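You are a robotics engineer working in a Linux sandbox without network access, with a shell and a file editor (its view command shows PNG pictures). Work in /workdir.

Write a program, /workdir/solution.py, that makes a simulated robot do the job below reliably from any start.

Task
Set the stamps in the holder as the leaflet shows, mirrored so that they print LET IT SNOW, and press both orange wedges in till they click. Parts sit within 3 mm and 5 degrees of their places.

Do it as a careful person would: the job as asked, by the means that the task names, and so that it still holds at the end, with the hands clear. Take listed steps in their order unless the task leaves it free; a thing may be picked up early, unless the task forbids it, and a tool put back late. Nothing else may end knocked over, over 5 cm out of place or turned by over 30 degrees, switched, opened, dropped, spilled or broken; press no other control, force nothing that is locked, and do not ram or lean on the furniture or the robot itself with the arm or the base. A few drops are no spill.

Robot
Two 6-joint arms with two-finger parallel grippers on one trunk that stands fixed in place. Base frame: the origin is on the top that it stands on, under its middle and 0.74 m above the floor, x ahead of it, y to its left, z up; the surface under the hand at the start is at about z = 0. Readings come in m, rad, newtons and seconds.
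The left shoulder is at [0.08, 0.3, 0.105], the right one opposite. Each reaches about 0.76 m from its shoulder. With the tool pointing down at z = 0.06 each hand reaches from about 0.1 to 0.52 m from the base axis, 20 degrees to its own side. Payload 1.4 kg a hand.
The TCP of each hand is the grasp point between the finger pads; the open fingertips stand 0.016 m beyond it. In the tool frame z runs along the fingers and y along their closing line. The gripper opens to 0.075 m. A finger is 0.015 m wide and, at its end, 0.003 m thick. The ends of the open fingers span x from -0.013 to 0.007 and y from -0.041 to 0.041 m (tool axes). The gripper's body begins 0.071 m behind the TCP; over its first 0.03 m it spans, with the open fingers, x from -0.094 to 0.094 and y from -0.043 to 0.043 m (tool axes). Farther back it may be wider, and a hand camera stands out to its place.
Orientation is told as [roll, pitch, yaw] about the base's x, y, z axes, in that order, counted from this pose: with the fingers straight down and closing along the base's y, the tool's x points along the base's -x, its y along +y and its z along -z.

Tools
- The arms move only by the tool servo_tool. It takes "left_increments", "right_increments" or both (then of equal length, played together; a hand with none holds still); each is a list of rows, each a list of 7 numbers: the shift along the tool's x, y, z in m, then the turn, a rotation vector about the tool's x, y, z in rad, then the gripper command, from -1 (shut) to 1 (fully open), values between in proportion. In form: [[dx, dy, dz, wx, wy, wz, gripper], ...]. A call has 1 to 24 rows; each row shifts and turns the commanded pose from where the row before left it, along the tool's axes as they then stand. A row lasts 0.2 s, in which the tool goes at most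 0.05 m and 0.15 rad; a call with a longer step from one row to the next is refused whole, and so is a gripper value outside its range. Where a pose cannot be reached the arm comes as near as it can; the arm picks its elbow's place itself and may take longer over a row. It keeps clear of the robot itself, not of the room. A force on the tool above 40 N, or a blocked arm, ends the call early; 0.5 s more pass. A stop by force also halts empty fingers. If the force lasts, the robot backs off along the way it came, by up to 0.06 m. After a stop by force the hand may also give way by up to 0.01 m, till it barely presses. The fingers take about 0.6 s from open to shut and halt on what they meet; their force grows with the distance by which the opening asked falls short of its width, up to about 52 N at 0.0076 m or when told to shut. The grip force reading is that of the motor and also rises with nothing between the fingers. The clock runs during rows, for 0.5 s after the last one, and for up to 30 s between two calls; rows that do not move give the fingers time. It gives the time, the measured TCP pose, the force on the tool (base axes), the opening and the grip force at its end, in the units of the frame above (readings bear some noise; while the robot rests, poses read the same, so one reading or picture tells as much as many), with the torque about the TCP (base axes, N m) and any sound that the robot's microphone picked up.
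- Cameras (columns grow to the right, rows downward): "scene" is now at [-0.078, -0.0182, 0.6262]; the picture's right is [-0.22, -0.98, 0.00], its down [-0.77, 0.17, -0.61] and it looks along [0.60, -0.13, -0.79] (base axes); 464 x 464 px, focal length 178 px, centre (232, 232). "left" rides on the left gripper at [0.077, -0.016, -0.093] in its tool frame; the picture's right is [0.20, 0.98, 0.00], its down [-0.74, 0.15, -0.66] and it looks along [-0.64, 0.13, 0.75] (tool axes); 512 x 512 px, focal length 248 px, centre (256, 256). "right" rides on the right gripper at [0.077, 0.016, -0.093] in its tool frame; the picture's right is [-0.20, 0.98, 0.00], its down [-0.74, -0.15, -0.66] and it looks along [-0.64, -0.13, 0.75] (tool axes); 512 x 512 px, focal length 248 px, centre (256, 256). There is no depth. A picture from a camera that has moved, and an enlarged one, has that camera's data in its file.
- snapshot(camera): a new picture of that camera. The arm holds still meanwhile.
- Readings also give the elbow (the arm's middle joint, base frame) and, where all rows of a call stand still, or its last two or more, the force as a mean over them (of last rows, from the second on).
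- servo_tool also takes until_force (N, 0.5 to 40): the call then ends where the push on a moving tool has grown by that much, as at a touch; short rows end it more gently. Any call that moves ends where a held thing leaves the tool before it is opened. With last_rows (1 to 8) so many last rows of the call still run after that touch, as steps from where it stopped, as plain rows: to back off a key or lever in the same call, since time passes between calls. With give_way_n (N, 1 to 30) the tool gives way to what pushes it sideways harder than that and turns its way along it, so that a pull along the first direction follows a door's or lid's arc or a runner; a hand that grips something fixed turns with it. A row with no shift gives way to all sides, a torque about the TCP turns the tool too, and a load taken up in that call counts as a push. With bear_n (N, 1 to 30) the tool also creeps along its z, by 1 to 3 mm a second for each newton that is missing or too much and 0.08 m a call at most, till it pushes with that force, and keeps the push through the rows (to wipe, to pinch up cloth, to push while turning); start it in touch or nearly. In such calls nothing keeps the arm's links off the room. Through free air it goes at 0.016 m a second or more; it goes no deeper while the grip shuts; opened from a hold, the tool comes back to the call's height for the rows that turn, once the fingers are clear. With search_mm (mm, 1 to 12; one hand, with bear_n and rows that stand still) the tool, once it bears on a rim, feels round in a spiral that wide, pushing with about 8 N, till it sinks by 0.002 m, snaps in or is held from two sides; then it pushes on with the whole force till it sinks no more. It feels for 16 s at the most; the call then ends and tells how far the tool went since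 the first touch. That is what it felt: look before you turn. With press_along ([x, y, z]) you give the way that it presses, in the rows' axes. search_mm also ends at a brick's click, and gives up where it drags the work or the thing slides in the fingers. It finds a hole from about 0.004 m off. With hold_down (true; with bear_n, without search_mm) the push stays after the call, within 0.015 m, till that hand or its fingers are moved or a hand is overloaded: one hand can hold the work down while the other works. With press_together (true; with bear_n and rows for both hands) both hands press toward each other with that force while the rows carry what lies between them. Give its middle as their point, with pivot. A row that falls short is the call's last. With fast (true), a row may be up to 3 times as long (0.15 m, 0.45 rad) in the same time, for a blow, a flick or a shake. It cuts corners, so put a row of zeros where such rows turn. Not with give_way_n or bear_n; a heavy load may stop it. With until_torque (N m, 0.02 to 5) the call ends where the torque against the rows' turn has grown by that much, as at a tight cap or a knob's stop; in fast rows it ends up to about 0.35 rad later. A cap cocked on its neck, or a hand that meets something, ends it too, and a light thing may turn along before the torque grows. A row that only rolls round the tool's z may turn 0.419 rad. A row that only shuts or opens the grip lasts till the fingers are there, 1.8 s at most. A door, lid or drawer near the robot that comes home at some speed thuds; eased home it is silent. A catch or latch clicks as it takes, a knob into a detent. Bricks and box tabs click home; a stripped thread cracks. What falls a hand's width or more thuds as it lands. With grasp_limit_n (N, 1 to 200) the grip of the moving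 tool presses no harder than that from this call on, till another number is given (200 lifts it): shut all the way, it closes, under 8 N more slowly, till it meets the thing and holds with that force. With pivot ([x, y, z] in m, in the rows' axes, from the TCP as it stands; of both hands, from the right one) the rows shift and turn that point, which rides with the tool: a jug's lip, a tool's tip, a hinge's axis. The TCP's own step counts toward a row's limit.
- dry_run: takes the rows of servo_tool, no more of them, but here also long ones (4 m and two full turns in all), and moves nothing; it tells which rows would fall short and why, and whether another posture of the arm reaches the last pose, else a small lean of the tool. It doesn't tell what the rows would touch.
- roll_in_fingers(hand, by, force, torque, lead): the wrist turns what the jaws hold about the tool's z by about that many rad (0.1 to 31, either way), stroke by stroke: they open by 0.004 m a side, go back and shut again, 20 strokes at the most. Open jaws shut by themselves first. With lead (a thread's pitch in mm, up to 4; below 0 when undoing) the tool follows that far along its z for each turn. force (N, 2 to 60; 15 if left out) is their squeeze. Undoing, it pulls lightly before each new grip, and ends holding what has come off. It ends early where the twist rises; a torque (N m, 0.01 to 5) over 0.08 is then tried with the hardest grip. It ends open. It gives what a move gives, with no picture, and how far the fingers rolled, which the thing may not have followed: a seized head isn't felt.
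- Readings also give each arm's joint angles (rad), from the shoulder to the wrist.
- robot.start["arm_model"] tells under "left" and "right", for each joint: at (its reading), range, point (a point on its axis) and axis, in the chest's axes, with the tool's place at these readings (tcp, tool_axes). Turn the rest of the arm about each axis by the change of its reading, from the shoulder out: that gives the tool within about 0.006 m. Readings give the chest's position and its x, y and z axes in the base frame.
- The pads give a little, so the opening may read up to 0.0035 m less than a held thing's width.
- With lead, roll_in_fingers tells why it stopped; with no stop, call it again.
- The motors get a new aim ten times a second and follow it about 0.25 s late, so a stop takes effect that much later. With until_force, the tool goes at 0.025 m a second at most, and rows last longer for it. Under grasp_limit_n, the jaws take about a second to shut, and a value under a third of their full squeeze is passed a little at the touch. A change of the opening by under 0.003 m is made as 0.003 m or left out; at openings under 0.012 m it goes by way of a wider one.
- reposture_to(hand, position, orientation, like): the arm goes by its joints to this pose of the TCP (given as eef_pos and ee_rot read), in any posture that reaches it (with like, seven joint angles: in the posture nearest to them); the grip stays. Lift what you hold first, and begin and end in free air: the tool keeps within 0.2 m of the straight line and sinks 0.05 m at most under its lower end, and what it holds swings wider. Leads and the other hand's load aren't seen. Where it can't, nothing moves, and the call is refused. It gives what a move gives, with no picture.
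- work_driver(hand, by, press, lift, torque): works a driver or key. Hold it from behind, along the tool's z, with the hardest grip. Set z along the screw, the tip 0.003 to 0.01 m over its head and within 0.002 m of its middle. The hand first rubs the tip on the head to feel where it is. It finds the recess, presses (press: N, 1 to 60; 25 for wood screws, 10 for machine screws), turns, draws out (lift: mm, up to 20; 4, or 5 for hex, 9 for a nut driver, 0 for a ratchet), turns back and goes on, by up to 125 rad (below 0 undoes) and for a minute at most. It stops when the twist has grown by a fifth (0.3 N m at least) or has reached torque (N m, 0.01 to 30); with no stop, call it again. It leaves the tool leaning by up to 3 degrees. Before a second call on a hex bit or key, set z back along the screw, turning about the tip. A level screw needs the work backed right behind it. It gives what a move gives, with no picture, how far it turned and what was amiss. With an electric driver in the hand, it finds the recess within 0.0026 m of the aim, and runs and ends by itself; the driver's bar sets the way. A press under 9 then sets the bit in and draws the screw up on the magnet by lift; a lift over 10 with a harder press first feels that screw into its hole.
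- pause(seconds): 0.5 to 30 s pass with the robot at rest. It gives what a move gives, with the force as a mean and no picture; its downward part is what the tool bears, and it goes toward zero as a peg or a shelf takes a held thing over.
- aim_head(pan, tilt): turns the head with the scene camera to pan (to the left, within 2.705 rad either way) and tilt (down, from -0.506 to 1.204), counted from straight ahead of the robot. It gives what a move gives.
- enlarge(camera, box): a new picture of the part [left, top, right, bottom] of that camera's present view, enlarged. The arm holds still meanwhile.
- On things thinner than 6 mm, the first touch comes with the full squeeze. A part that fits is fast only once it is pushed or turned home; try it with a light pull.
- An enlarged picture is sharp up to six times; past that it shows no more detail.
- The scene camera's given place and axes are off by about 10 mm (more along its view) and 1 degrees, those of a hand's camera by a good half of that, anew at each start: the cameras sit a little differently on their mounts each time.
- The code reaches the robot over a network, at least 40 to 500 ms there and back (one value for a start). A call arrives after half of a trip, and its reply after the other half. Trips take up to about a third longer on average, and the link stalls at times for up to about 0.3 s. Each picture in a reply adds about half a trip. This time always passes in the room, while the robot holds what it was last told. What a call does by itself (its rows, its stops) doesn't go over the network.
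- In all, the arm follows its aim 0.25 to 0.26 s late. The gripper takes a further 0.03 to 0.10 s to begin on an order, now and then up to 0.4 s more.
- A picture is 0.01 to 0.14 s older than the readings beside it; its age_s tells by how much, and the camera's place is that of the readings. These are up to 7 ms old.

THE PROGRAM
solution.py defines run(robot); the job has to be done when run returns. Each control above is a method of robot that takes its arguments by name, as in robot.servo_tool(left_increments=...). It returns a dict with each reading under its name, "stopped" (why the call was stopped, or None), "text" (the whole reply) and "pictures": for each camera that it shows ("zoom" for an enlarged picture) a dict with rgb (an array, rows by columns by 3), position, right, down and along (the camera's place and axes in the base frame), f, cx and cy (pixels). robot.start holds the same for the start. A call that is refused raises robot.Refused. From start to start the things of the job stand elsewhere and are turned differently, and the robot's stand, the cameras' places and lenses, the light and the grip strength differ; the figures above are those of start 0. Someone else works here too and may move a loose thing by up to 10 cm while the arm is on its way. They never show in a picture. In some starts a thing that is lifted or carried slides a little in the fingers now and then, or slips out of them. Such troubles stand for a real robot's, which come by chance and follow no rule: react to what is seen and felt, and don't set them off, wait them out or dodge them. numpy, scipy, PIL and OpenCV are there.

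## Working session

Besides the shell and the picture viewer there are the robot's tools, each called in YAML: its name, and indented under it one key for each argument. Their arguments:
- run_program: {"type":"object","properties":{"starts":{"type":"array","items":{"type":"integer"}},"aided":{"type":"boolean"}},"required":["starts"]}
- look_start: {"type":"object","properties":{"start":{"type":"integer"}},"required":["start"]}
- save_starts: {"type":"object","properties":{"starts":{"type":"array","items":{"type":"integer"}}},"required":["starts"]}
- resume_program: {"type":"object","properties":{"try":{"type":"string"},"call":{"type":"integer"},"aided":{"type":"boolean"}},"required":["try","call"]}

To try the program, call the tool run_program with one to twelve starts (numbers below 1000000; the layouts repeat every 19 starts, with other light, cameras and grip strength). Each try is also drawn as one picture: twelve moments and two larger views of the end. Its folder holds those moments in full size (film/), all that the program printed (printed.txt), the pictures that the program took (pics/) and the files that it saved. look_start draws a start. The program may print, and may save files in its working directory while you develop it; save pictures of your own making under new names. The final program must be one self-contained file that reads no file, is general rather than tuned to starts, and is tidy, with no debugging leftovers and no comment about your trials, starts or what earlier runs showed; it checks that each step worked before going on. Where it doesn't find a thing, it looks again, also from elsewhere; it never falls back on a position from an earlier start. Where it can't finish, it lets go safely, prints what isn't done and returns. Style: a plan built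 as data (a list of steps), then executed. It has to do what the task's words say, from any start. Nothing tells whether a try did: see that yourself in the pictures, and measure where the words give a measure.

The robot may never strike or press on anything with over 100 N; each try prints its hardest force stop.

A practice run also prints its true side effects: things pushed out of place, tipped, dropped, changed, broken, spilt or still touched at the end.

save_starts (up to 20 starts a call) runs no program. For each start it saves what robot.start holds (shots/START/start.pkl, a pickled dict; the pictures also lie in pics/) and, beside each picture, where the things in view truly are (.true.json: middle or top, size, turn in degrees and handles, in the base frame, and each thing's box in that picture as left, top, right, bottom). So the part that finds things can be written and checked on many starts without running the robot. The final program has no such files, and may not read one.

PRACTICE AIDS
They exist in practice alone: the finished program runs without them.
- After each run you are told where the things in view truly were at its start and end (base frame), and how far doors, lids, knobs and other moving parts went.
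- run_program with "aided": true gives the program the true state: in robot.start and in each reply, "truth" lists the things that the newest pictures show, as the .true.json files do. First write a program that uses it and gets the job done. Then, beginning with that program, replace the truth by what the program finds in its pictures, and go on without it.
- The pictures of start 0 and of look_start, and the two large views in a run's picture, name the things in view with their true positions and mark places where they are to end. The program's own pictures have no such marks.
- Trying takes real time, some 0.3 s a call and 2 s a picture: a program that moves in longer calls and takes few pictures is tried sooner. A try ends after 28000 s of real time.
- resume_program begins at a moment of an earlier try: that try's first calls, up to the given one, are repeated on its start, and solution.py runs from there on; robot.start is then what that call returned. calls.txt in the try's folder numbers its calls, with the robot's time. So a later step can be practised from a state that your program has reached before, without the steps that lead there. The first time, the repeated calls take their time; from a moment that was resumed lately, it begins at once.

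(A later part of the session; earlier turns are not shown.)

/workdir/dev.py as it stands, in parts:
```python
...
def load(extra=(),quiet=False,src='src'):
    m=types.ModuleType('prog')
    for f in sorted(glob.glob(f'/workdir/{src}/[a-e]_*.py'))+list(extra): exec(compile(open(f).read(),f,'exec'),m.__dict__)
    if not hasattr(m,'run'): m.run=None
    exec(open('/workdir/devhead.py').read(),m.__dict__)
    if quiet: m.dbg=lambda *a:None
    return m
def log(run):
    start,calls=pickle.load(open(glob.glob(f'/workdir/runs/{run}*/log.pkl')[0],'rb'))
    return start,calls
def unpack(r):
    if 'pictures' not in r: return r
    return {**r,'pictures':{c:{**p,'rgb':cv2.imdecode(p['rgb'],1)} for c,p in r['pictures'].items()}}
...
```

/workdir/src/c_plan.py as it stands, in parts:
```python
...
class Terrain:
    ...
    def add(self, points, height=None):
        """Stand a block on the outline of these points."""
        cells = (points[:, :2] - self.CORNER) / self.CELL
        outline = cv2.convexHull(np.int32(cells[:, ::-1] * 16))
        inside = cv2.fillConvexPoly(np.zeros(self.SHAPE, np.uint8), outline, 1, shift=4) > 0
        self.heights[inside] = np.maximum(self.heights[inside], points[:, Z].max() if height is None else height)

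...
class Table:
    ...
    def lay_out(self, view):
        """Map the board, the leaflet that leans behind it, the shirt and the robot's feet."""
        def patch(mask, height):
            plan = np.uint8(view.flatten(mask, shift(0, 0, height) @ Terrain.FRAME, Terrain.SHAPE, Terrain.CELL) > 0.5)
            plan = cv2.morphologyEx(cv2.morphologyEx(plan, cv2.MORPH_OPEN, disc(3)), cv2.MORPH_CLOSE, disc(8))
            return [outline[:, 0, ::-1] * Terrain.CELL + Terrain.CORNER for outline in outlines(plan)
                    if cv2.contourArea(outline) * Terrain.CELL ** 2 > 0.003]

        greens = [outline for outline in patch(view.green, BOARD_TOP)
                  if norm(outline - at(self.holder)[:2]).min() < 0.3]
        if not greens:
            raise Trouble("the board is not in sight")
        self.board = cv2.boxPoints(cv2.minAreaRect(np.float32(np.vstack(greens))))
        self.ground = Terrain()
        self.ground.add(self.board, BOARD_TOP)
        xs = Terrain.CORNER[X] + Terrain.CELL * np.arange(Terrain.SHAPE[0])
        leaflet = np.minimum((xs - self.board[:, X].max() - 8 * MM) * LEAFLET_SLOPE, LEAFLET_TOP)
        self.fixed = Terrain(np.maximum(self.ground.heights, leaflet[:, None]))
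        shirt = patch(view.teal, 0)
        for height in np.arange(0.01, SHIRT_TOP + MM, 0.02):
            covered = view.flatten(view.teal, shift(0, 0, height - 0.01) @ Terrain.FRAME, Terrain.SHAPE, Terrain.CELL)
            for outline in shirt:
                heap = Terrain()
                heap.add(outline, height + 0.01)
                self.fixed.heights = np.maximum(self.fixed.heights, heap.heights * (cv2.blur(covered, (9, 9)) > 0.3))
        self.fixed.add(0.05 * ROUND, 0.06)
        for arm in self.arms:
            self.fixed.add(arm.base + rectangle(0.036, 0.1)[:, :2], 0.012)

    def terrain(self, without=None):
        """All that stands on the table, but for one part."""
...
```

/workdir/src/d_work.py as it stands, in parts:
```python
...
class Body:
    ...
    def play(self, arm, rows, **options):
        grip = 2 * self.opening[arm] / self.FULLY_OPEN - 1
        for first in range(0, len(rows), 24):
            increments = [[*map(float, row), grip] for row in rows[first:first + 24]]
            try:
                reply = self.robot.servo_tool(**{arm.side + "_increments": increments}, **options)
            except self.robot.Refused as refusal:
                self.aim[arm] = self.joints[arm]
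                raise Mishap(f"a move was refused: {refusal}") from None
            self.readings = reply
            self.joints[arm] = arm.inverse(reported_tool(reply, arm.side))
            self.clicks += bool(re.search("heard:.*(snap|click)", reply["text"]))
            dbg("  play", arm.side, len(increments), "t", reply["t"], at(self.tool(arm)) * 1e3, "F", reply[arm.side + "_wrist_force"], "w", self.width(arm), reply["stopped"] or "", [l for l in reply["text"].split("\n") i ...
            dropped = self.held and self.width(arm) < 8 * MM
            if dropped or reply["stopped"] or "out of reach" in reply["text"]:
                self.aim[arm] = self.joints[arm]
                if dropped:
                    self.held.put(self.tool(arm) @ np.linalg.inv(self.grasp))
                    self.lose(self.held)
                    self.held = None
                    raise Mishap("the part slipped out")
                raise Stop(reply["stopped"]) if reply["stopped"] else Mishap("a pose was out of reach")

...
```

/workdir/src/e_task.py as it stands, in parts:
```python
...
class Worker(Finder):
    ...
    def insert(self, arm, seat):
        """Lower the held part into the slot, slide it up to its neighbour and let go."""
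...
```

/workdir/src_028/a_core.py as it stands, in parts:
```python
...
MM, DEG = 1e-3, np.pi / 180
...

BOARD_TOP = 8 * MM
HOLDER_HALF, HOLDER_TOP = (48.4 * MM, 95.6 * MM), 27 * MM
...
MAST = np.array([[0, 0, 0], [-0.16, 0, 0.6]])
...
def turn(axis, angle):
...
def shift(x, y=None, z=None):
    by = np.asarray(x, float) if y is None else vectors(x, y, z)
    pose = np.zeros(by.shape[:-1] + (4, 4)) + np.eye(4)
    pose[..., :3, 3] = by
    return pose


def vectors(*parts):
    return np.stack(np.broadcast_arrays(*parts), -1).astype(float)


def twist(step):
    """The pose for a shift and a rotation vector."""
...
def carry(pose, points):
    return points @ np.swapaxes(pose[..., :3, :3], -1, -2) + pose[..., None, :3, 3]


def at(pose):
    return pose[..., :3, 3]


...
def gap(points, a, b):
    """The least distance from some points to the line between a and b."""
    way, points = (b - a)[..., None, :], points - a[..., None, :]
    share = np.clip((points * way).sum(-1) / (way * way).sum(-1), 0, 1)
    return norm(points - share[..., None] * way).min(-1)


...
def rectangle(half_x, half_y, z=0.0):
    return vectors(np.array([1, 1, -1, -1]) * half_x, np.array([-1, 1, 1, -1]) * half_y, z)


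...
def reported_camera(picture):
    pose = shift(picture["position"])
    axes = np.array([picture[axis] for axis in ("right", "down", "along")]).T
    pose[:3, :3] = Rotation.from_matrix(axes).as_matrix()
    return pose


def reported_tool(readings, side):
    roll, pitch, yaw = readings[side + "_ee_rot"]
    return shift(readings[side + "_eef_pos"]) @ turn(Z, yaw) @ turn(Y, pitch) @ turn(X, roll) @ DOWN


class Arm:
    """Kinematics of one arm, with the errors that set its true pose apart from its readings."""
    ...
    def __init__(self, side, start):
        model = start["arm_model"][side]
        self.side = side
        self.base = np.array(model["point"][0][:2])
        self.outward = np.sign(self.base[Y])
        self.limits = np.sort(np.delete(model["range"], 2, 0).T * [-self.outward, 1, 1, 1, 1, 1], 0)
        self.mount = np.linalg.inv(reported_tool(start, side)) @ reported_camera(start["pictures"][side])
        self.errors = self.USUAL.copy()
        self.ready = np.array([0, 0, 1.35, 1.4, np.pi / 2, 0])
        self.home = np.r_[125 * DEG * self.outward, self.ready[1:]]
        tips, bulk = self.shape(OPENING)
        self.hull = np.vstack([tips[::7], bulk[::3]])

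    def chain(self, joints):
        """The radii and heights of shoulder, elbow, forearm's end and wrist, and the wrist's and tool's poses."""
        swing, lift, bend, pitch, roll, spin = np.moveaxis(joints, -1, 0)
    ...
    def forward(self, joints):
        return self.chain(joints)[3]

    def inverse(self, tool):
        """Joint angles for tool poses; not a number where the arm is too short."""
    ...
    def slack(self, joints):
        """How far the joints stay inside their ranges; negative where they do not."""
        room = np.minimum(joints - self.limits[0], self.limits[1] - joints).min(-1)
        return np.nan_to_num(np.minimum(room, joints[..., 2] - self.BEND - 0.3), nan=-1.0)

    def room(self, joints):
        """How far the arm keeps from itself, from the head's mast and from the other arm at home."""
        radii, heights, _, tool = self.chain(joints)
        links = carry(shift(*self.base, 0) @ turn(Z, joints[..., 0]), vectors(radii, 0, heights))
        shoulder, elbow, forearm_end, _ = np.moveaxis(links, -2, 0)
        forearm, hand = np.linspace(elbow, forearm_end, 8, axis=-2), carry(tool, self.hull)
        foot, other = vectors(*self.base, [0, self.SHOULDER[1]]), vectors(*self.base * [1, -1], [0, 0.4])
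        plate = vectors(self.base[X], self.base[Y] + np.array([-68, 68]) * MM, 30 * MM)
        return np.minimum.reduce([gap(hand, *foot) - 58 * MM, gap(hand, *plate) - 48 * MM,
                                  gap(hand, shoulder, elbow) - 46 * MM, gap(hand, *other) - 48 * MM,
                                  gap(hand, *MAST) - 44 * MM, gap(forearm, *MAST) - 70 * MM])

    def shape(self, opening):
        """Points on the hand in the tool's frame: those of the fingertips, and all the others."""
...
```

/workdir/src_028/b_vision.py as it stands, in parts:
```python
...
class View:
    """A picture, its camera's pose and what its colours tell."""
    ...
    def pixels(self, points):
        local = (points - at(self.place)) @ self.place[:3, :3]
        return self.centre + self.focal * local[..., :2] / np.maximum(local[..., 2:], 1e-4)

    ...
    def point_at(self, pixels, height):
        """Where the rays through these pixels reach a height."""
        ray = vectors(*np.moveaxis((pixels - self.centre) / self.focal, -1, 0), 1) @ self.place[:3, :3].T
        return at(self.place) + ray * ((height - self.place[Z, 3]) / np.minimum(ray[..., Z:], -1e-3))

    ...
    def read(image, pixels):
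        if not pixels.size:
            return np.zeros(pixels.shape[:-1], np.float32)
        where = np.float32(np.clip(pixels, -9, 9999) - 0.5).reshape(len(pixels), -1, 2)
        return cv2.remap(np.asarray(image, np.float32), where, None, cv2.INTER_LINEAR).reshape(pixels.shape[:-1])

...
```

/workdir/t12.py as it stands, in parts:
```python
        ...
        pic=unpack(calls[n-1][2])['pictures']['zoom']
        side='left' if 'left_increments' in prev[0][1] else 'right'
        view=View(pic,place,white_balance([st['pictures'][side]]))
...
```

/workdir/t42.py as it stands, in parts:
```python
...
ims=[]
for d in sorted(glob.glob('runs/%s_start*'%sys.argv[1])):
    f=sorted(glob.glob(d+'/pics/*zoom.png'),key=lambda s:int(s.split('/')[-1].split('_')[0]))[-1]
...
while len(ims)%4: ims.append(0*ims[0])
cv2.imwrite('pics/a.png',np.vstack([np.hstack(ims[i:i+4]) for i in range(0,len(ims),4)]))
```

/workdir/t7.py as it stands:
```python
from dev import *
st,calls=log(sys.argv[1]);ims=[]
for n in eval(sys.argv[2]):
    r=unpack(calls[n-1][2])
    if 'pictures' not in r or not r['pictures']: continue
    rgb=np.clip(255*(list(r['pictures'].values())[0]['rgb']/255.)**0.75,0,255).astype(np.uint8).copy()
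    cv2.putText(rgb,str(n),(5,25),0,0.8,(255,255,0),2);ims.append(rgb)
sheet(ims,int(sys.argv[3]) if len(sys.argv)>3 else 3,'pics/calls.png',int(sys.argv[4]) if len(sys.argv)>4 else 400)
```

View /workdir/runs/029_start315/film.png

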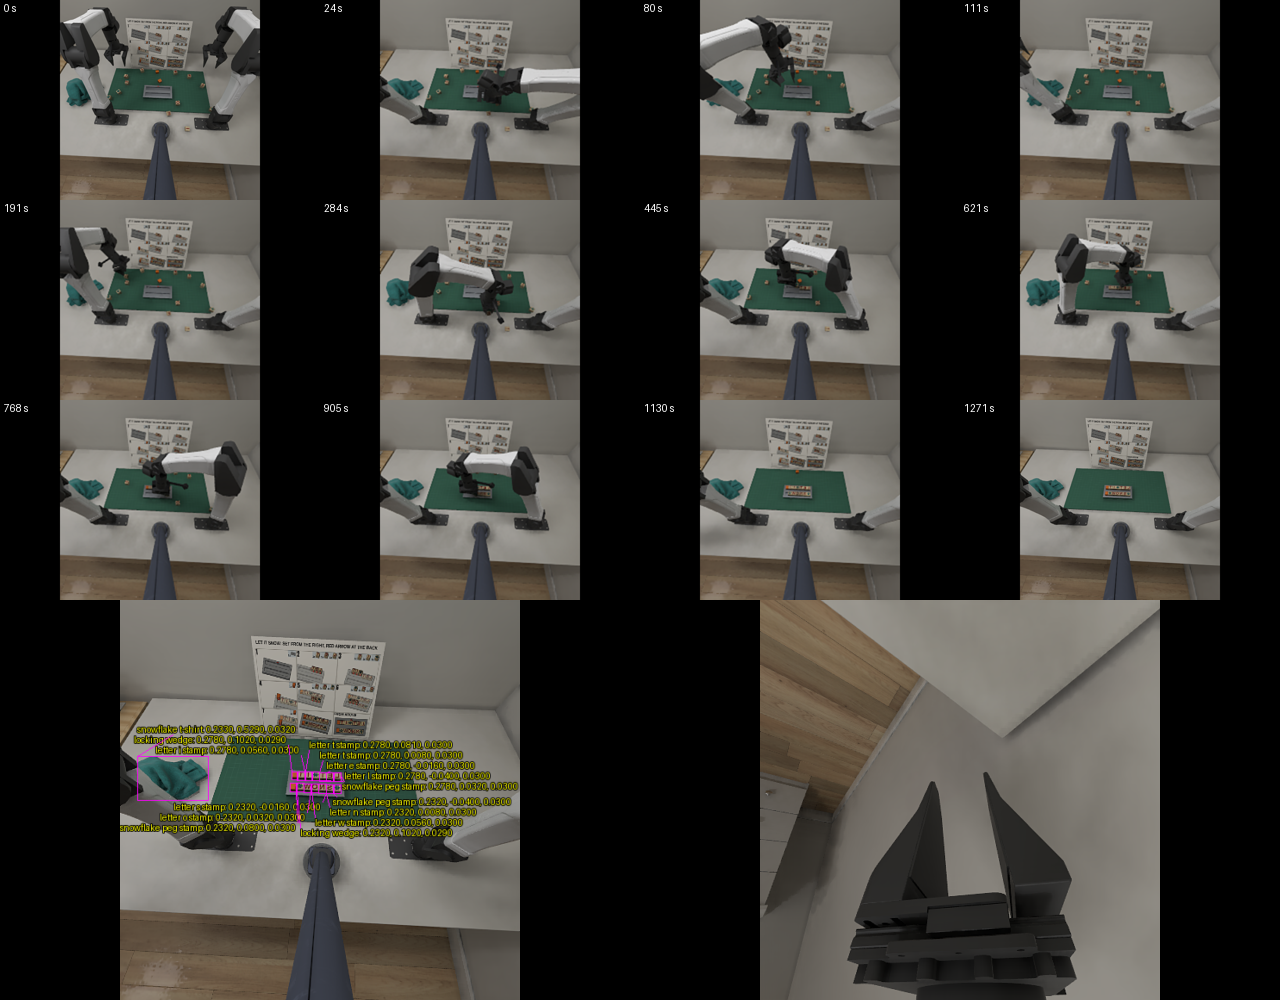

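```bash
cd /workdir && cat > t43.py <<'EOF'
from dev import *
m=load(quiet=True)
ims=[]
for run,n in (('029_start315',3),('029_start316',3),('029_start403',3)):
    st,calls=log(run)
    pic=unpack(calls[n-1][2])['pictures']['scene']
    v=m.View(pic,m.reported_camera(pic),np.ones(3,np.float32))
    k=2; rgb=cv2.resize(np.clip(255*(pic['rgb']/255.)**0.8,0,255).astype(np.uint8),None,fx=k,fy=k,interpolation=cv2.INTER_CUBIC)
    for y in np.arange(-1.3,-0.55,0.1):
        p=v.pixels(np.array([[0.0,y,0],[0.8,y,0]]))*k
        cv2.line(rgb,tuple(np.int32(p[0])),tuple(np.int32(p[1])),(255,255,0),1); cv2.putText(rgb,'%.1f'%y,tuple(np.int32(p[0])),0,0.4,(255,0,0),1)
    for x in (0.6,0.7,0.8):
        p=v.pixels(np.array([[x,-1.0,0],[x,0.3,0]]))*k
        cv2.line(rgb,tuple(np.int32(p[0])),tuple(np.int32(p[1])),(0,255,255),1); cv2.putText(rgb,'%.1f'%x,tuple(np.int32(p[1])),0,0.4,(255,0,0),1)
    ims.append(rgb[150:800,300:])
cv2.imwrite('pics/a.png',np.hstack(ims)[...,::-1])
st,calls=log('029_start315')
arm=m.Arm('right',st)
q=arm.inverse(m.reported_tool(calls[247][2],'right'))
r,h,w,t=arm.chain(q)
print(q, r, h); print(m.carry(m.shift(*arm.base,0)@m.turn(2,q[0]),m.vectors(r,0,h)).round(3))
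print('hull min y',m.carry(t,np.vstack(arm.shape(0.034)))[:,1].min())
q=arm.home.copy(); q[0]=-np.pi/2
r,h,w,t=arm.chain(q); print('home at -90',m.carry(m.shift(*arm.base,0)@m.turn(2,q[0]),m.vectors(r,0,h)).round(3), m.carry(t,np.vstack(arm.shape(0.034)))[:,1].min())
print(arm.limits)
EOF
python3 t43.py
```

```text
[-1.17  0.33  1.1   1.27  1.42 -0.24] [0.02 0.11 0.34 0.37] [0.1  0.35 0.45 0.38]
[[ 0.07 -0.32  0.1 ]
 [ 0.1  -0.4   0.35]
 [ 0.19 -0.61  0.45]
 [ 0.21 -0.64  0.38]]
hull min y -0.7459790706427035
home at -90 [[ 0.06 -0.32  0.1 ]
 [ 0.06 -0.32  0.37]
 [ 0.06 -0.55  0.48]
 [ 0.06 -0.57  0.41]] -0.6662111508268493
[[-2.58 -1.54  0.03 -1.54  0.03 -2.06]
 [ 3.02  2.06  3.05  1.54  3.11  2.06]]
```

View /workdir/pics/a.png

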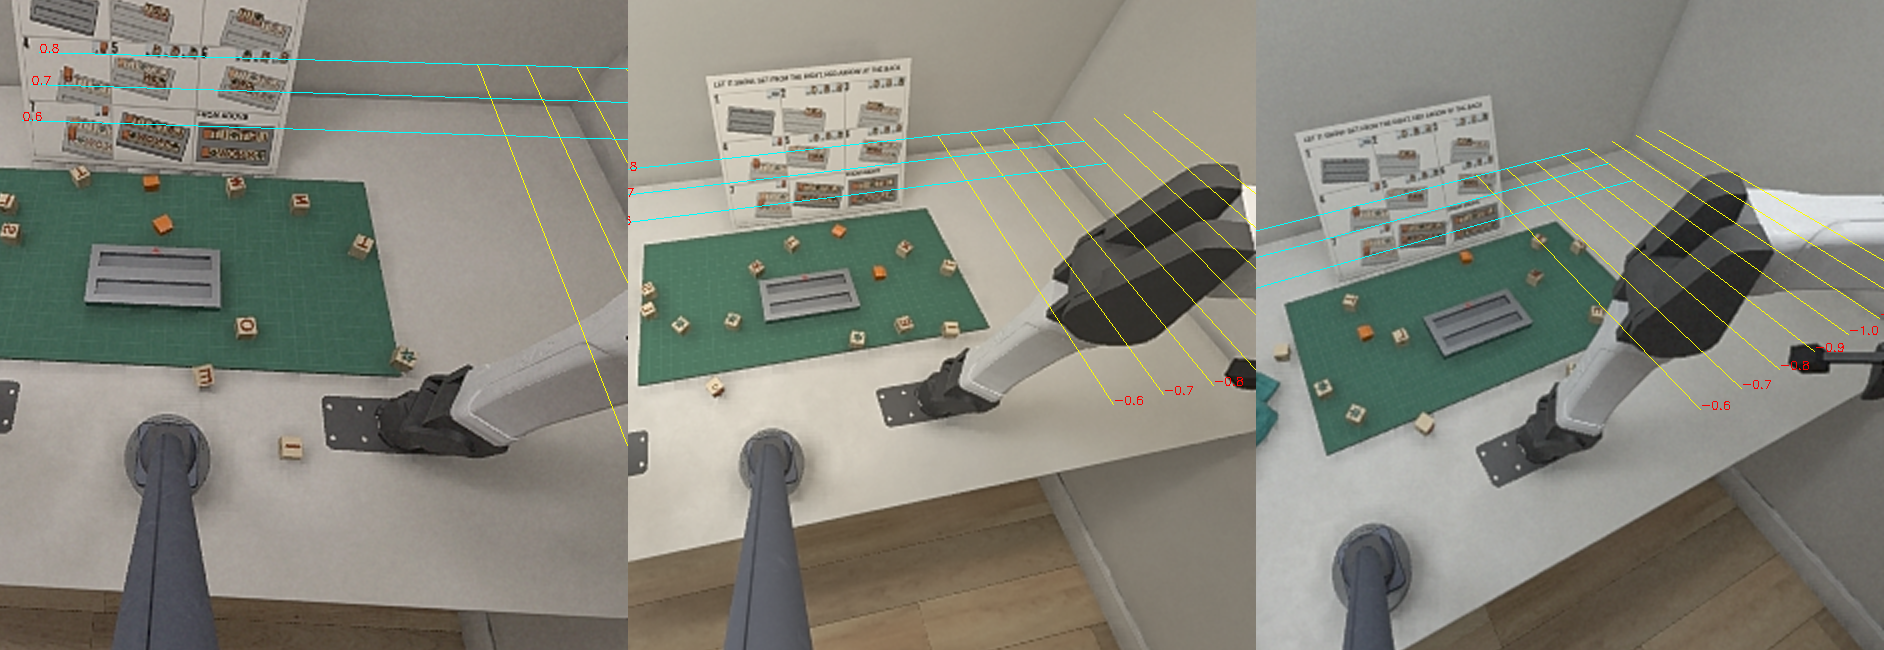

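```bash
cd /workdir && cat > t44.py <<'EOF'
from dev import *
m=load(quiet=True)
BY=[-.12,-.17,-.12,-.07,-.32,-.12,-.32,-.22,-.17,-.12,-.07,.03,-.12,-.22,-.17,-.12,-.12,-.12,-.07]
BX=[.345]*19
for i in (8,11,14): BX[i]=.295
for d in sorted(sum((glob.glob('runs/%s_start*'%r) for r in sys.argv[1:]),[])):
    run=d[5:]; lay=int(run.split('start')[1])%19
    st,calls=log(run)
    arms={s:m.Arm(s,st) for s in ('left','right')}
    last=st; worst={'y':(9,0),'x':(-9,0),'Y':(-9,0)}; lean=0
    for n,(name,k,r) in enumerate(calls,1):
        if name!='servo_tool' or 'refused' in r: continue
        lean+='leant' in r['text']
        s='left' if 'left_increments' in k else 'right'
        p=m.reported_tool(last,s); P=[]
        for row in k[s+'_increments']:
            p=p@m.twist(row[:6]); P.append(p)
        pts=m.carry(np.array(P),np.vstack(arms[s].shape(0.034))).reshape(-1,3)
        worst['y']=min(worst['y'],(pts[:,1].min()-BY[lay],n)); worst['Y']=max(worst['Y'],(pts[:,1].max()-BY[lay],n)); worst['x']=max(worst['x'],(pts[:,0].max()-BX[lay],n))
        last=r
    print(run,lay,'right %.3f@%d left %.3f@%d back %.3f@%d'%(*worst['y'],*worst['Y'],*worst['x']),'LEANT' if lean else '')
EOF
python3 t44.py 025 026 027 029; python3 - <<'EOF'
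import sys; sys.path.insert(0,'/workdir')
from dev import *
m=load(quiet=True)
st,calls=log('029_start316')
pic=unpack(calls[2][2])['pictures']['scene']
v=m.View(pic,m.reported_camera(pic),np.ones(3,np.float32))
for u in ((1045,500),(1150,650)):
    print('skirting foot',v.point_at(np.array([(u[0]-628+300)/2,(u[1]+150)/2]),-0.74))
EOF
```

```text
025_start157 5 right -0.598@70 left 0.836@341 back 0.229@55 
025_start158 6 right -0.458@265 left 1.049@373 back 0.245@372 
025_start160 8 right -0.535@347 left 0.881@529 back 0.237@514 
025_start161 9 right -0.605@67 left 0.849@499 back 0.240@495 
026_start156 4 right -0.467@96 left 1.052@583 back 0.249@102 
026_start162 10 right -0.653@68 left 0.802@93 back 0.251@92 
026_start163 11 right -0.758@65 left 0.689@183 back 0.278@64 
026_start164 12 right -0.596@65 left 0.833@83 back 0.222@488 
026_start165 13 right -0.505@42 left 0.945@247 back 0.237@246 
026_start169 17 right -0.617@69 left 0.849@384 back 0.256@68 
026_start170 18 right -0.665@68 left 0.817@249 back 0.272@250 
026_start177 6 right -0.462@72 left 1.049@265 back 0.239@34 
027_start159 7 right -0.536@42 left 0.927@21 back 0.195@21 
027_start166 14 right -0.539@46 left 0.899@222 back 0.272@222 
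027_start167 15 right -0.603@50 left 0.854@128 back 0.252@124 
027_start168 16 right -0.617@65 left 0.834@561 back 0.235@65 
027_start171 0 right -0.625@68 left 0.864@556 back 0.265@67 
027_start172 1 right -0.529@1 left 0.881@36 back 0.230@55 
027_start182 11 right -0.771@63 left 0.688@87 back 0.277@62 
027_start201 11 right -0.768@64 left 0.688@156 back 0.289@547 
029_start314 10 right -0.658@68 left 0.805@97 back 0.255@96 
029_start315 11 right -0.789@248 left 0.698@567 back 0.288@558 LEANT
029_start316 12 right -0.594@66 left 0.832@82 back 0.234@51 
029_start317 13 right -0.507@44 left 0.948@241 back 0.245@240 
029_start318 14 right -0.539@42 left 0.900@222 back 0.266@222 
029_start319 15 right -0.601@338 left 0.852@162 back 0.249@161 
029_start320 16 right -0.602@70 left 0.834@71 back 0.228@69 
029_start321 17 right -0.618@71 left 0.835@366 back 0.260@70 
029_start322 18 right -0.645@131 left 0.816@255 back 0.272@256 
029_start403 4 right -0.469@41 left 1.050@571 back 0.250@34 
029_start405 6 right -0.472@70 left 1.051@236 back 0.245@20 
029_start411 12 right -0.588@89 left 0.834@344 back 0.222@495 
skirting foot [-0.15 -0.87 -0.74]
skirting foot [-0.55 -0.96 -0.74]
```

```bash
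cd /workdir && python3 - <<'EOF'
def sub(f, a, b, n=1):
    p='src/'+f; s=open(p).read()
    assert s.count(a)==n, (f,a,s.count(a))
    open(p,'w').write(s.replace(a,b))
sub('a_core.py','''        self.hull = np.vstack([tips[::7], bulk[::3]])
''','''        self.hull = np.vstack([tips[::7], bulk[::3]])
        # A wall may stand to the side: the arm goes no farther that way than it must to swing home folded.
        self.fence = abs(self.base[Y]) + carry(self.forward(self.ready), self.hull)[:, X].max() - self.base[X] + 25 * MM
''')
sub('a_core.py','''        """How far the arm keeps from itself, from the head's mast and from the other arm at home."""''',
'''        """How far the arm keeps from itself, the head's mast, the other arm at home and the fence."""''')
sub('a_core.py','''gap(hand, *MAST) - 44 * MM, gap(forearm, *MAST) - 70 * MM])''','''gap(hand, *MAST) - 44 * MM, gap(forearm, *MAST) - 70 * MM,
                                  self.fence - (self.outward * hand[..., Y]).max(-1)])''')
sub('c_plan.py','''            self.fixed.add(arm.base + rectangle(0.036, 0.1)[:, :2], 0.012)
''','''            self.fixed.add(arm.base + rectangle(0.036, 0.1)[:, :2], 0.012)
            arm.fence = max(arm.fence, (arm.outward * self.board[:, Y]).max() + BESIDE_THE_BOARD)
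''')
sub('a_core.py','BOARD_TOP = 8 * MM','BOARD_TOP, BESIDE_THE_BOARD = 8 * MM, 0.36')
EOF
python3 - <<'EOF'
from dev import *
m=load(quiet=True)
st,calls=log('029_start315')
for s in ('left','right'):
    a=m.Arm(s,st); q=a.home.copy(); q[0]=np.pi/2*a.outward
    print(a.fence,a.room(a.home),a.room(q),a.room(a.ready), (m.carry(a.forward(q),np.vstack(a.shape(.034)))[:,1]*a.outward).max())
EOF
f=runs/029_start315/notes.txt; sed -n '960,1000p' $f | cut -c1-200 | sed "s/\['stops so far: 1'\]//"; echo ....; sed -n '1035,1140p' $f | grep -v "play\|off \[\|held \|grasp \[" | cut -c1-150
```

```text
0.6912111508268491 0.07322800954876862 0.0249999999999998 0.0959124235248809 0.6662111508268493
0.6912111508268491 0.07524189193064856 0.0249999999999998 0.0954426414494073 0.6662111508268493
[500]   play right 4 t 937.800 [227.65  63.34  83.01] F [-1.5, -1.8, -1.5] w 0.034  
[500]   off [-0.14  0.46  1.45  0.02  0.   -0.11]
[501]   holder 0.974 [-0.18  2.3   2.07  0.59  0.13  0.09]
[502]   seated W [0.96 0.69 0.8  0.69] 0.961
[502] ===== set * in row 2
[502] PICK * right 3.408 [ 158.63 -312.61   44.46] tilt 40.000 skew 0.000
[503]   play right 21 t 945.600 [ 160.12 -313.1    83.52] F [1.2, 0.3, -1.5] w 0.034  
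[504]  part? stamp 1.031 [ 135.1  -306.71   21.16]
[504]   moved new
[504]   is * [0.85 0.85 0.62] up [0. 0. 1.] yaw 62.843
[504]   gone *
[504] MISHAP the part is not where it was
[505]   play right 12 t 949.000 [ 348.14 -299.3   236.85] F [0.1, -0.3, -1.4] w 0.034  
[506]   play right 13 t 952.200 [233.6   17.11 132.34] F [-1.1, -2.3, -1.0] w 0.034  
[507]   seated * [0.89 0.68 0.89 0.68] 0.889
[507]   seated S [0.96 0.43 0.92 0.43] 0.964
[507]   seated N [0.97 0.54 0.97 0.54] 0.968
[507]   seated O [0.95 0.9  0.95 0.9 ] 0.946
[507]   seated W [0.94 0.63 0.79 0.63] 0.945
[507]  part? wedge 0.892 [426.27  51.48  17.15]
[507]   moved [-0.13 -0.    4.15  0.   -0.54 -0.  ]
[507]   is wedge [0. 0. 0.] up [0. 1. 0.] yaw 11.002
[507] PICK * right 4.890 [ 139.26 -314.93   36.18] tilt 25.000 skew -36.000
[508]   play right 19 t 961.000 [ 139.18 -315.87   77.08] F [1.0, -1.3, 0.1] w 0.044  
[509]  part? stamp 1.135 [ 133.33 -306.58   22.07]
[509]   moved [-0.69  1.64  0.91 -0.   -0.    0.71]
[509]   is * [0.83 0.83 0.61] up [-0. -0.  1.] yaw 63.554
[510]   play right 3 t 962.600 [ 136.78 -315.16   64.55] F [-0.4, 1.7, 0.6] w 0.044  
[510]   off [ 0.62 -0.91 -1.32 -0.08 -0.14  0.4 ]
[511]   play right 8 t 964.800 [ 137.19 -314.75   38.34] F [-1.6, -1.1, 0.5] w 0.044  
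[511]   off [ 0.69 -0.35 -1.06  0.04 -0.28  0.14]
[512]   play right 1 t 965.700 [ 137.37 -314.28   38.15] F [-1.3, 0.7, 0.1] w 0.032  
[513]   play right 5 t 967.100 [ 138.63 -314.74   71.69] F [-0.5, -0.5, -1.4] w 0.032  ["right hand out of reach, approached as far as the arm can: row 4 (row 4: the arm would meet the robot's body; s
[513] MISHAP a pose was out of reach
[514]   play right 4 t 967.900 [ 138.73 -314.84   71.79] F [-1.2, -0.7, -1.4] w 0.032  ["right hand out of reach, approached as far as the arm can: row 1 (row 1: the arm would meet the robot's body; s
[515]   play right 14 t 971.300 [ 348.26 -297.55  238.4 ] F [-2.1, 0.0, -1.1] w 0.032  
[515] PUT 1.341 [ 0.18 -0.1   0.01] 25.000
[516]   play right 24 t 976.900 [176.79 -99.78  88.79] F [-0.1, 2.7, 0.5] w 0.032  
[517]   play right 2 t 977.900 [ 169.87 -102.67   75.53] F [-1.5, 1.0, 1.4] w 0.032  
[518]   held 0.550
[518]   grasp [ 1.14 -0.   18.24] [ 1.14 -0.   18.24] [-0.  0. -0.]
....
[537]   holder 0.972 [0.38 2.96 1.6  0.57 0.14 0.15]
[537]   aim [-0.79 -0.55 -1.22 -0.43 -0.1   0.12]
[538]   IN [ 0.65 -0.88  3.26 -0.27 -0.1  -0.17]
[540]   floor [ 0.62 -2.    1.11  0.59 -0.28 -0.31]
[543]   holder 0.953 [ 1.05  2.07  1.7   0.47  0.2  -0.08]
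[544]   seated * [0.88 0.67 0.88 0.67] 0.876
[544] ===== set wedge in row 2
[546]   seated * [0.9 0.7 0.9 0.7] 0.896
[546]   seated S [0.96 0.43 0.93 0.43] 0.958
[546]   seated N [0.96 0.54 0.96 0.54] 0.961
[546]   seated O [0.94 0.9  0.94 0.9 ] 0.942
[546]   seated W [0.93 0.66 0.77 0.66] 0.930
[546]   seated * [0.87 0.72 0.87 0.72] 0.868
[546] PICK wedge left 3.494 [423.72  50.99  34.57] tilt -15.000 skew 0.000
[551]  part? wedge 1.102 [428.64  57.08  18.3 ]
[551]   moved [ 5.04  1.15  3.39  0.    1.2  -0.  ]
[551]   is wedge [0. 0. 0.] up [-0.  1.  0.] yaw -167.795
[551] MISHAP the part needs another grip
[555]   seated * [0.86 0.7  0.86 0.7 ] 0.857
[555]   seated S [0.96 0.43 0.91 0.42] 0.962
[555]   seated N [0.96 0.56 0.96 0.56] 0.961
[555]   seated O [0.95 0.9  0.95 0.9 ] 0.954
[555]   seated W [0.96 0.63 0.76 0.62] 0.957
[555]   seated * [0.88 0.73 0.88 0.73] 0.875
[555]  part? wedge 0.851 [424.98  50.89  17.15]
[555]   moved [ 5.27 -1.15  4.88 -0.    0.74 -0.  ]
[555]   is wedge [0. 0. 0.] up [ 0.  1. -0.] yaw 12.944
[555] PICK wedge right 3.614 [419.54  49.64  33.86] tilt -25.000 skew 0.000
[560]  part? wedge 1.131 [429.6   46.82  16.97]
[560]   moved [-5.01 -0.18  3.59 -0.   -1.04 -0.  ]
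[560]   is wedge [0. 0. 0.] up [0. 1. 0.] yaw -168.094
[560] MISHAP the part needs another grip
[564]   seated * [0.9  0.71 0.9  0.71] 0.900
[564]   seated S [0.97 0.43 0.92 0.43] 0.969
[564]   seated N [0.97 0.54 0.97 0.54] 0.966
[564]   seated O [0.95 0.9  0.95 0.9 ] 0.951
[564]   seated W [0.95 0.63 0.77 0.62] 0.952
[564]   seated * [0.9  0.73 0.9  0.73] 0.904
[564]  part? wedge 0.917 [426.    51.1   17.15]
[564]   moved [-4.94  0.18  2.64  0.   -0.96 -0.  ]
[564]   is wedge [0. 0. 0.] up [-0.  1.  0.] yaw 10.948
[564] PICK wedge left 3.722 [426.09  50.64  34.76] tilt -5.000 skew 0.000
[569]  part? wedge 1.079 [431.    56.3   18.42]
[569]   moved [4.16 1.27 5.89 0.   0.87 0.  ]
[569]   is wedge [0. 0. 0.] up [-0.  1.  0.] yaw -168.182
[569] MISHAP the part needs another grip
[573]   seated * [0.85 0.7  0.85 0.7 ] 0.855
[573]   seated S [0.96 0.43 0.91 0.43] 0.957
[573]   seated N [0.96 0.55 0.96 0.55] 0.962
[573]   seated O [0.95 0.91 0.95 0.91] 0.953
[573]   seated W [0.96 0.63 0.76 0.63] 0.960
[573]   seated * [0.89 0.73 0.89 0.73] 0.890
[573]  part? wedge 0.847 [425.13  51.15  17.15]
[573]   moved [ 3.84 -1.27  6.8  -0.    1.17 -0.  ]
[573]   is wedge [0. 0. 0.] up [ 0.  1. -0.] yaw 12.990
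[573] PICK wedge left 4.107 [423.24  59.34  32.63] tilt -35.000 skew 0.000
[575]  part? wedge 1.066 [430.3   56.71  17.24]
[575]   moved [ 4.25  0.09  6.29 -0.   -0.77  0.  ]
[575]   is wedge [0. 0. 0.] up [-0.  1.  0.] yaw -167.781
[575] MISHAP the part needs another grip
[579]   seated * [0.84 0.74 0.84 0.74] 0.838
[579]   seated S [0.94 0.4  0.9  0.4 ] 0.939
[579]   seated N [0.93 0.55 0.93 0.55] 0.933
[579]   seated O [0.95 0.9  0.95 0.9 ] 0.947
[579]   seated W [0.95 0.62 0.76 0.62] 0.955
[579]   seated * [0.88 0.68 0.88 0.68] 0.880
[579] PICK wedge right 4.109 [432.07  48.5   32.73] tilt -35.000 skew 0.000
```

```bash
cd /workdir && sed -n '462,478p' runs/029_start317/notes.txt | cut -c1-330; echo; sed -n '1070,1100p' runs/029_start320/notes.txt | cut -c1-170
```

```text
[222]   play left 8 t 397.700 [ 189.62 -200.96   33.88] F [-0.6, 1.4, 1.6] w 0.034  
[222]   off [ 0.94 -0.97 -0.34  0.4   0.12  0.13]
[223]   play left 1 t 399.000 [ 189.71 -201.94   33.56] F [-0.8, 1.4, 0.9] w 0.023  
[224]   play left 5 t 400.600 [ 189.44 -200.98   70.08] F [0.7, -0.7, -1.6] w 0.023  
[224]   off [3.14 0.21 1.78 0.02 0.22 0.09]
[225]   held 1.108
[225]   grasp [ 1.16 -0.26 17.82] [ 1.43 -0.   16.98] [-0.03  0.42  0.02]
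[225] PUT 1.801 [ 0.2  -0.14  0.01] 35.000
[226]   play left 21 t 405.800 [ 184.55 -139.37   72.56] F [0.5, 4.1, -0.4] w 0.023  
[227]   held 1.308
[227]   grasp [ 1.17 -0.34 17.85] [ 1.16 -0.26 17.82] [-0.02  0.01  0.  ]
[228]   play left 9 t 407.900 [ 185.09 -139.49   55.42] F [0.4, -1.5, 0.8] w 0.023  ["left hand out of reach, approached as far as the arm can: row 6 (row 6: the arm would meet the robot's body; short by 0.004 m and 0.0 rad)"]
[228] MISHAP a pose was out of reach
[229]   play left 4 t 409.400 [ 185.64 -139.47   82.45] F [-0.5, -0.5, -1.5] w 0.023  
[229]   off [-1.23 -0.06  2.75  0.04  0.1   0.1 ]
[230]   play left 24 t 414.900 [344.65 302.96 227.83] F [2.6, -0.8, 2.6] w 0.023  
[231]   play left 4 t 416.300 [336.28 315.38 234.16] F [1.6, -0.7, 0.9] w 0.023  

[561]   play right 4 t 993.100 [ 209.22 -112.5    69.55] F [0.2, 0.4, -1.5] w 0.034  
[561]   off [ 0.59  0.21  1.8   0.    0.   -0.  ]
[561] PICK wedge left 2.054 [ 203.43 -103.51   31.67] tilt -45.000 skew 0.000
[562]   play right 24 t 1000.700 [ 146.46 -576.27  191.36] F [-0.9, 3.7, -2.5] w 0.034  
[563]   play right 13 t 1003.900 [-116.13 -544.57  245.08] F [0.8, 1.6, -3.5] w 0.034  
[564]   play left 24 t 1009.400 [437.3  141.03 106.92] F [2.4, 0.1, 0.6] w 0.034  
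[565]   play left 12 t 1012.400 [ 194.7  -107.03   70.57] F [-1.2, 0.6, 1.5] w 0.034  
[566]  part? wedge 1.268 [ 207.2  -117.88   20.2 ]
[566]   moved [ 3.98  2.32 -3.36  0.    0.14 -0.  ]
[566]   is wedge [0. 0. 0.] up [-0.  1. -0.] yaw -239.626
[567]   play left 2 t 1013.900 [ 195.4  -110.13   59.45] F [-0.3, 0.5, 1.4] w 0.034  
[567]   off [ 1.59 -6.27 -0.81  0.72  0.46  0.33]
[568]   play left 8 t 1016.100 [ 201.56 -120.49   42.85] F [1.0, -0.6, 4.1] w 0.034  
[568]   off [-13.59  -6.18   1.05   0.71  -3.24  -0.59]
[569]   play left 1 t 1017.200 [ 201.56 -120.99   42.44] F [1.4, -0.3, 4.1] w 0.000  
[570]   play left 1 t 1018.200 [ 202.06 -121.58   42.52] F [0.3, -1.8, 1.1] w 0.034  
[570] MISHAP the grip missed
[571]   play left 5 t 1019.800 [ 199.85 -122.79   69.49] F [0.5, -0.4, -2.0] w 0.034  
[571]   off [ 2.34 -2.96  2.    0.21  0.07  0.19]
[572]   play left 17 t 1023.800 [359.52 305.39 238.25] F [-0.3, 0.0, -2.1] w 0.034  
[573]   play left 15 t 1027.500 [312.53 -81.97 128.2 ] F [-2.2, 2.9, -2.4] w 0.034  
[574]   seated * [0.67 0.59 0.67 0.59] 0.669
[574]   seated S [0.96 0.41 0.91 0.41] 0.955
[574]   seated N [0.89 0.59 0.89 0.59] 0.889
[574]   seated O [0.94 0.9  0.94 0.9 ] 0.937
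[574]   seated W [0.92 0.65 0.77 0.63] 0.924
[574]   seated * [0.89 0.69 0.89 0.69] 0.886
[574]  part? wedge 1.148 [ 207.88 -113.62   17.15]
[574]   moved [-2.74 -3.05  3.33  0.   -0.75 -0.  ]
[574]   is wedge [0. 0. 0.] up [-0.  1. -0.] yaw -240.377
[575]   play left 14 t 1031.700 [ 272.12 -107.46  128.84] F [-1.4, 3.6, -2.1] w 0.034  
```

```bash
cd /workdir && python3 - <<'EOF'
from dev import *
m=load(quiet=True)
st,calls=log('029_start320')
np.set_printoptions(precision=3,suppress=True,linewidth=200)
a=m.Arm('left',st)
for n in (565,567,568,570,571):
    name,k,r=calls[n-1]
    q=a.inverse(m.reported_tool(r,'left'))
    rr,h,w,t=a.chain(q)
    print(n,'q',q,'slack %.2f room %.3f'%(a.slack(q),a.room(q)),'F',r['left_wrist_force'],'M',r['left_moment'],'cam',m.at(t@a.mount),'tool z',t[:3,2],'y',t[:3,1])
    print('   ',[l for l in r['text'].split('\n') if not l.startswith(('left_','right','chest','head','t:'))])
print(m.carry(m.shift(*a.base,0)@m.turn(2,q[0]),m.vectors(rr,0,h)))
EOF
sed -n '1040,1069p' runs/029_start320/notes.txt | grep "PICK\|PUT\|landed" ; python3 t7.py 029_start320 "[566,574]" 2 512
```

```text
565 q [-1.299  0.13   2.057  0.179  1.425 -0.229] slack 1.00 room 0.058 F [-1.2, 0.6, 1.5] M [0.0, 0.05, -0.06] cam [ 0.113 -0.011  0.084] tool z [ 0.326 -0.628 -0.707] y [ 0.858  0.511 -0.058]
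    ["left joints allow a turn about the tool's z of: [2.269, -1.745]"]
567 q [-1.299  0.159  2.072  0.137  1.425 -0.23 ] slack 0.98 room 0.056 F [-0.3, 0.5, 1.4] M [0.06, 0.01, -0.02] cam [ 0.114 -0.014  0.073] tool z [ 0.326 -0.628 -0.707] y [ 0.858  0.511 -0.058]
    ["left joints allow a turn about the tool's z of: [2.269, -1.745]"]
568 q [-1.295  0.201  2.135 -0.035  1.416 -0.232] slack 0.92 room 0.055 F [1.0, -0.6, 4.1] M [0.0, -0.02, -0.02] cam [ 0.119 -0.025  0.049] tool z [ 0.349 -0.666 -0.659] y [ 0.853  0.517 -0.071]
    ["left joints allow a turn about the tool's z of: [2.269, -1.745]"]
570 q [-1.295  0.205  2.132 -0.038  1.415 -0.232] slack 0.92 room 0.055 F [0.3, -1.8, 1.1] M [-0.03, -0.07, -0.07] cam [ 0.119 -0.026  0.049] tool z [ 0.35  -0.667 -0.658] y [ 0.853  0.518 -0.071]
    ["left joints allow a turn about the tool's z of: [2.269, -1.745]"]
571 q [-1.301  0.159  2.068  0.073  1.415 -0.233] slack 0.99 room 0.060 F [0.5, -0.4, -2.0] M [-0.01, -0.05, 0.0] cam [ 0.118 -0.027  0.076] tool z [ 0.346 -0.668 -0.658] y [ 0.855  0.513 -0.071]
    ["left joints allow a turn about the tool's z of: [2.269, -1.745]"]
[[ 0.065  0.281  0.105]
 [ 0.077  0.24   0.366]
 [ 0.138  0.018  0.264]
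 [ 0.153 -0.035  0.214]]
[548] PICK wedge right 3.394 [ 452.19 -277.79   34.91] tilt -0.000 skew 0.000
[555] PUT 3.394 [ 0.21 -0.11  0.01] -0.000
[559]   landed [-0.53  0.92 -0.61  0.04 -0.03 -0.28]
```

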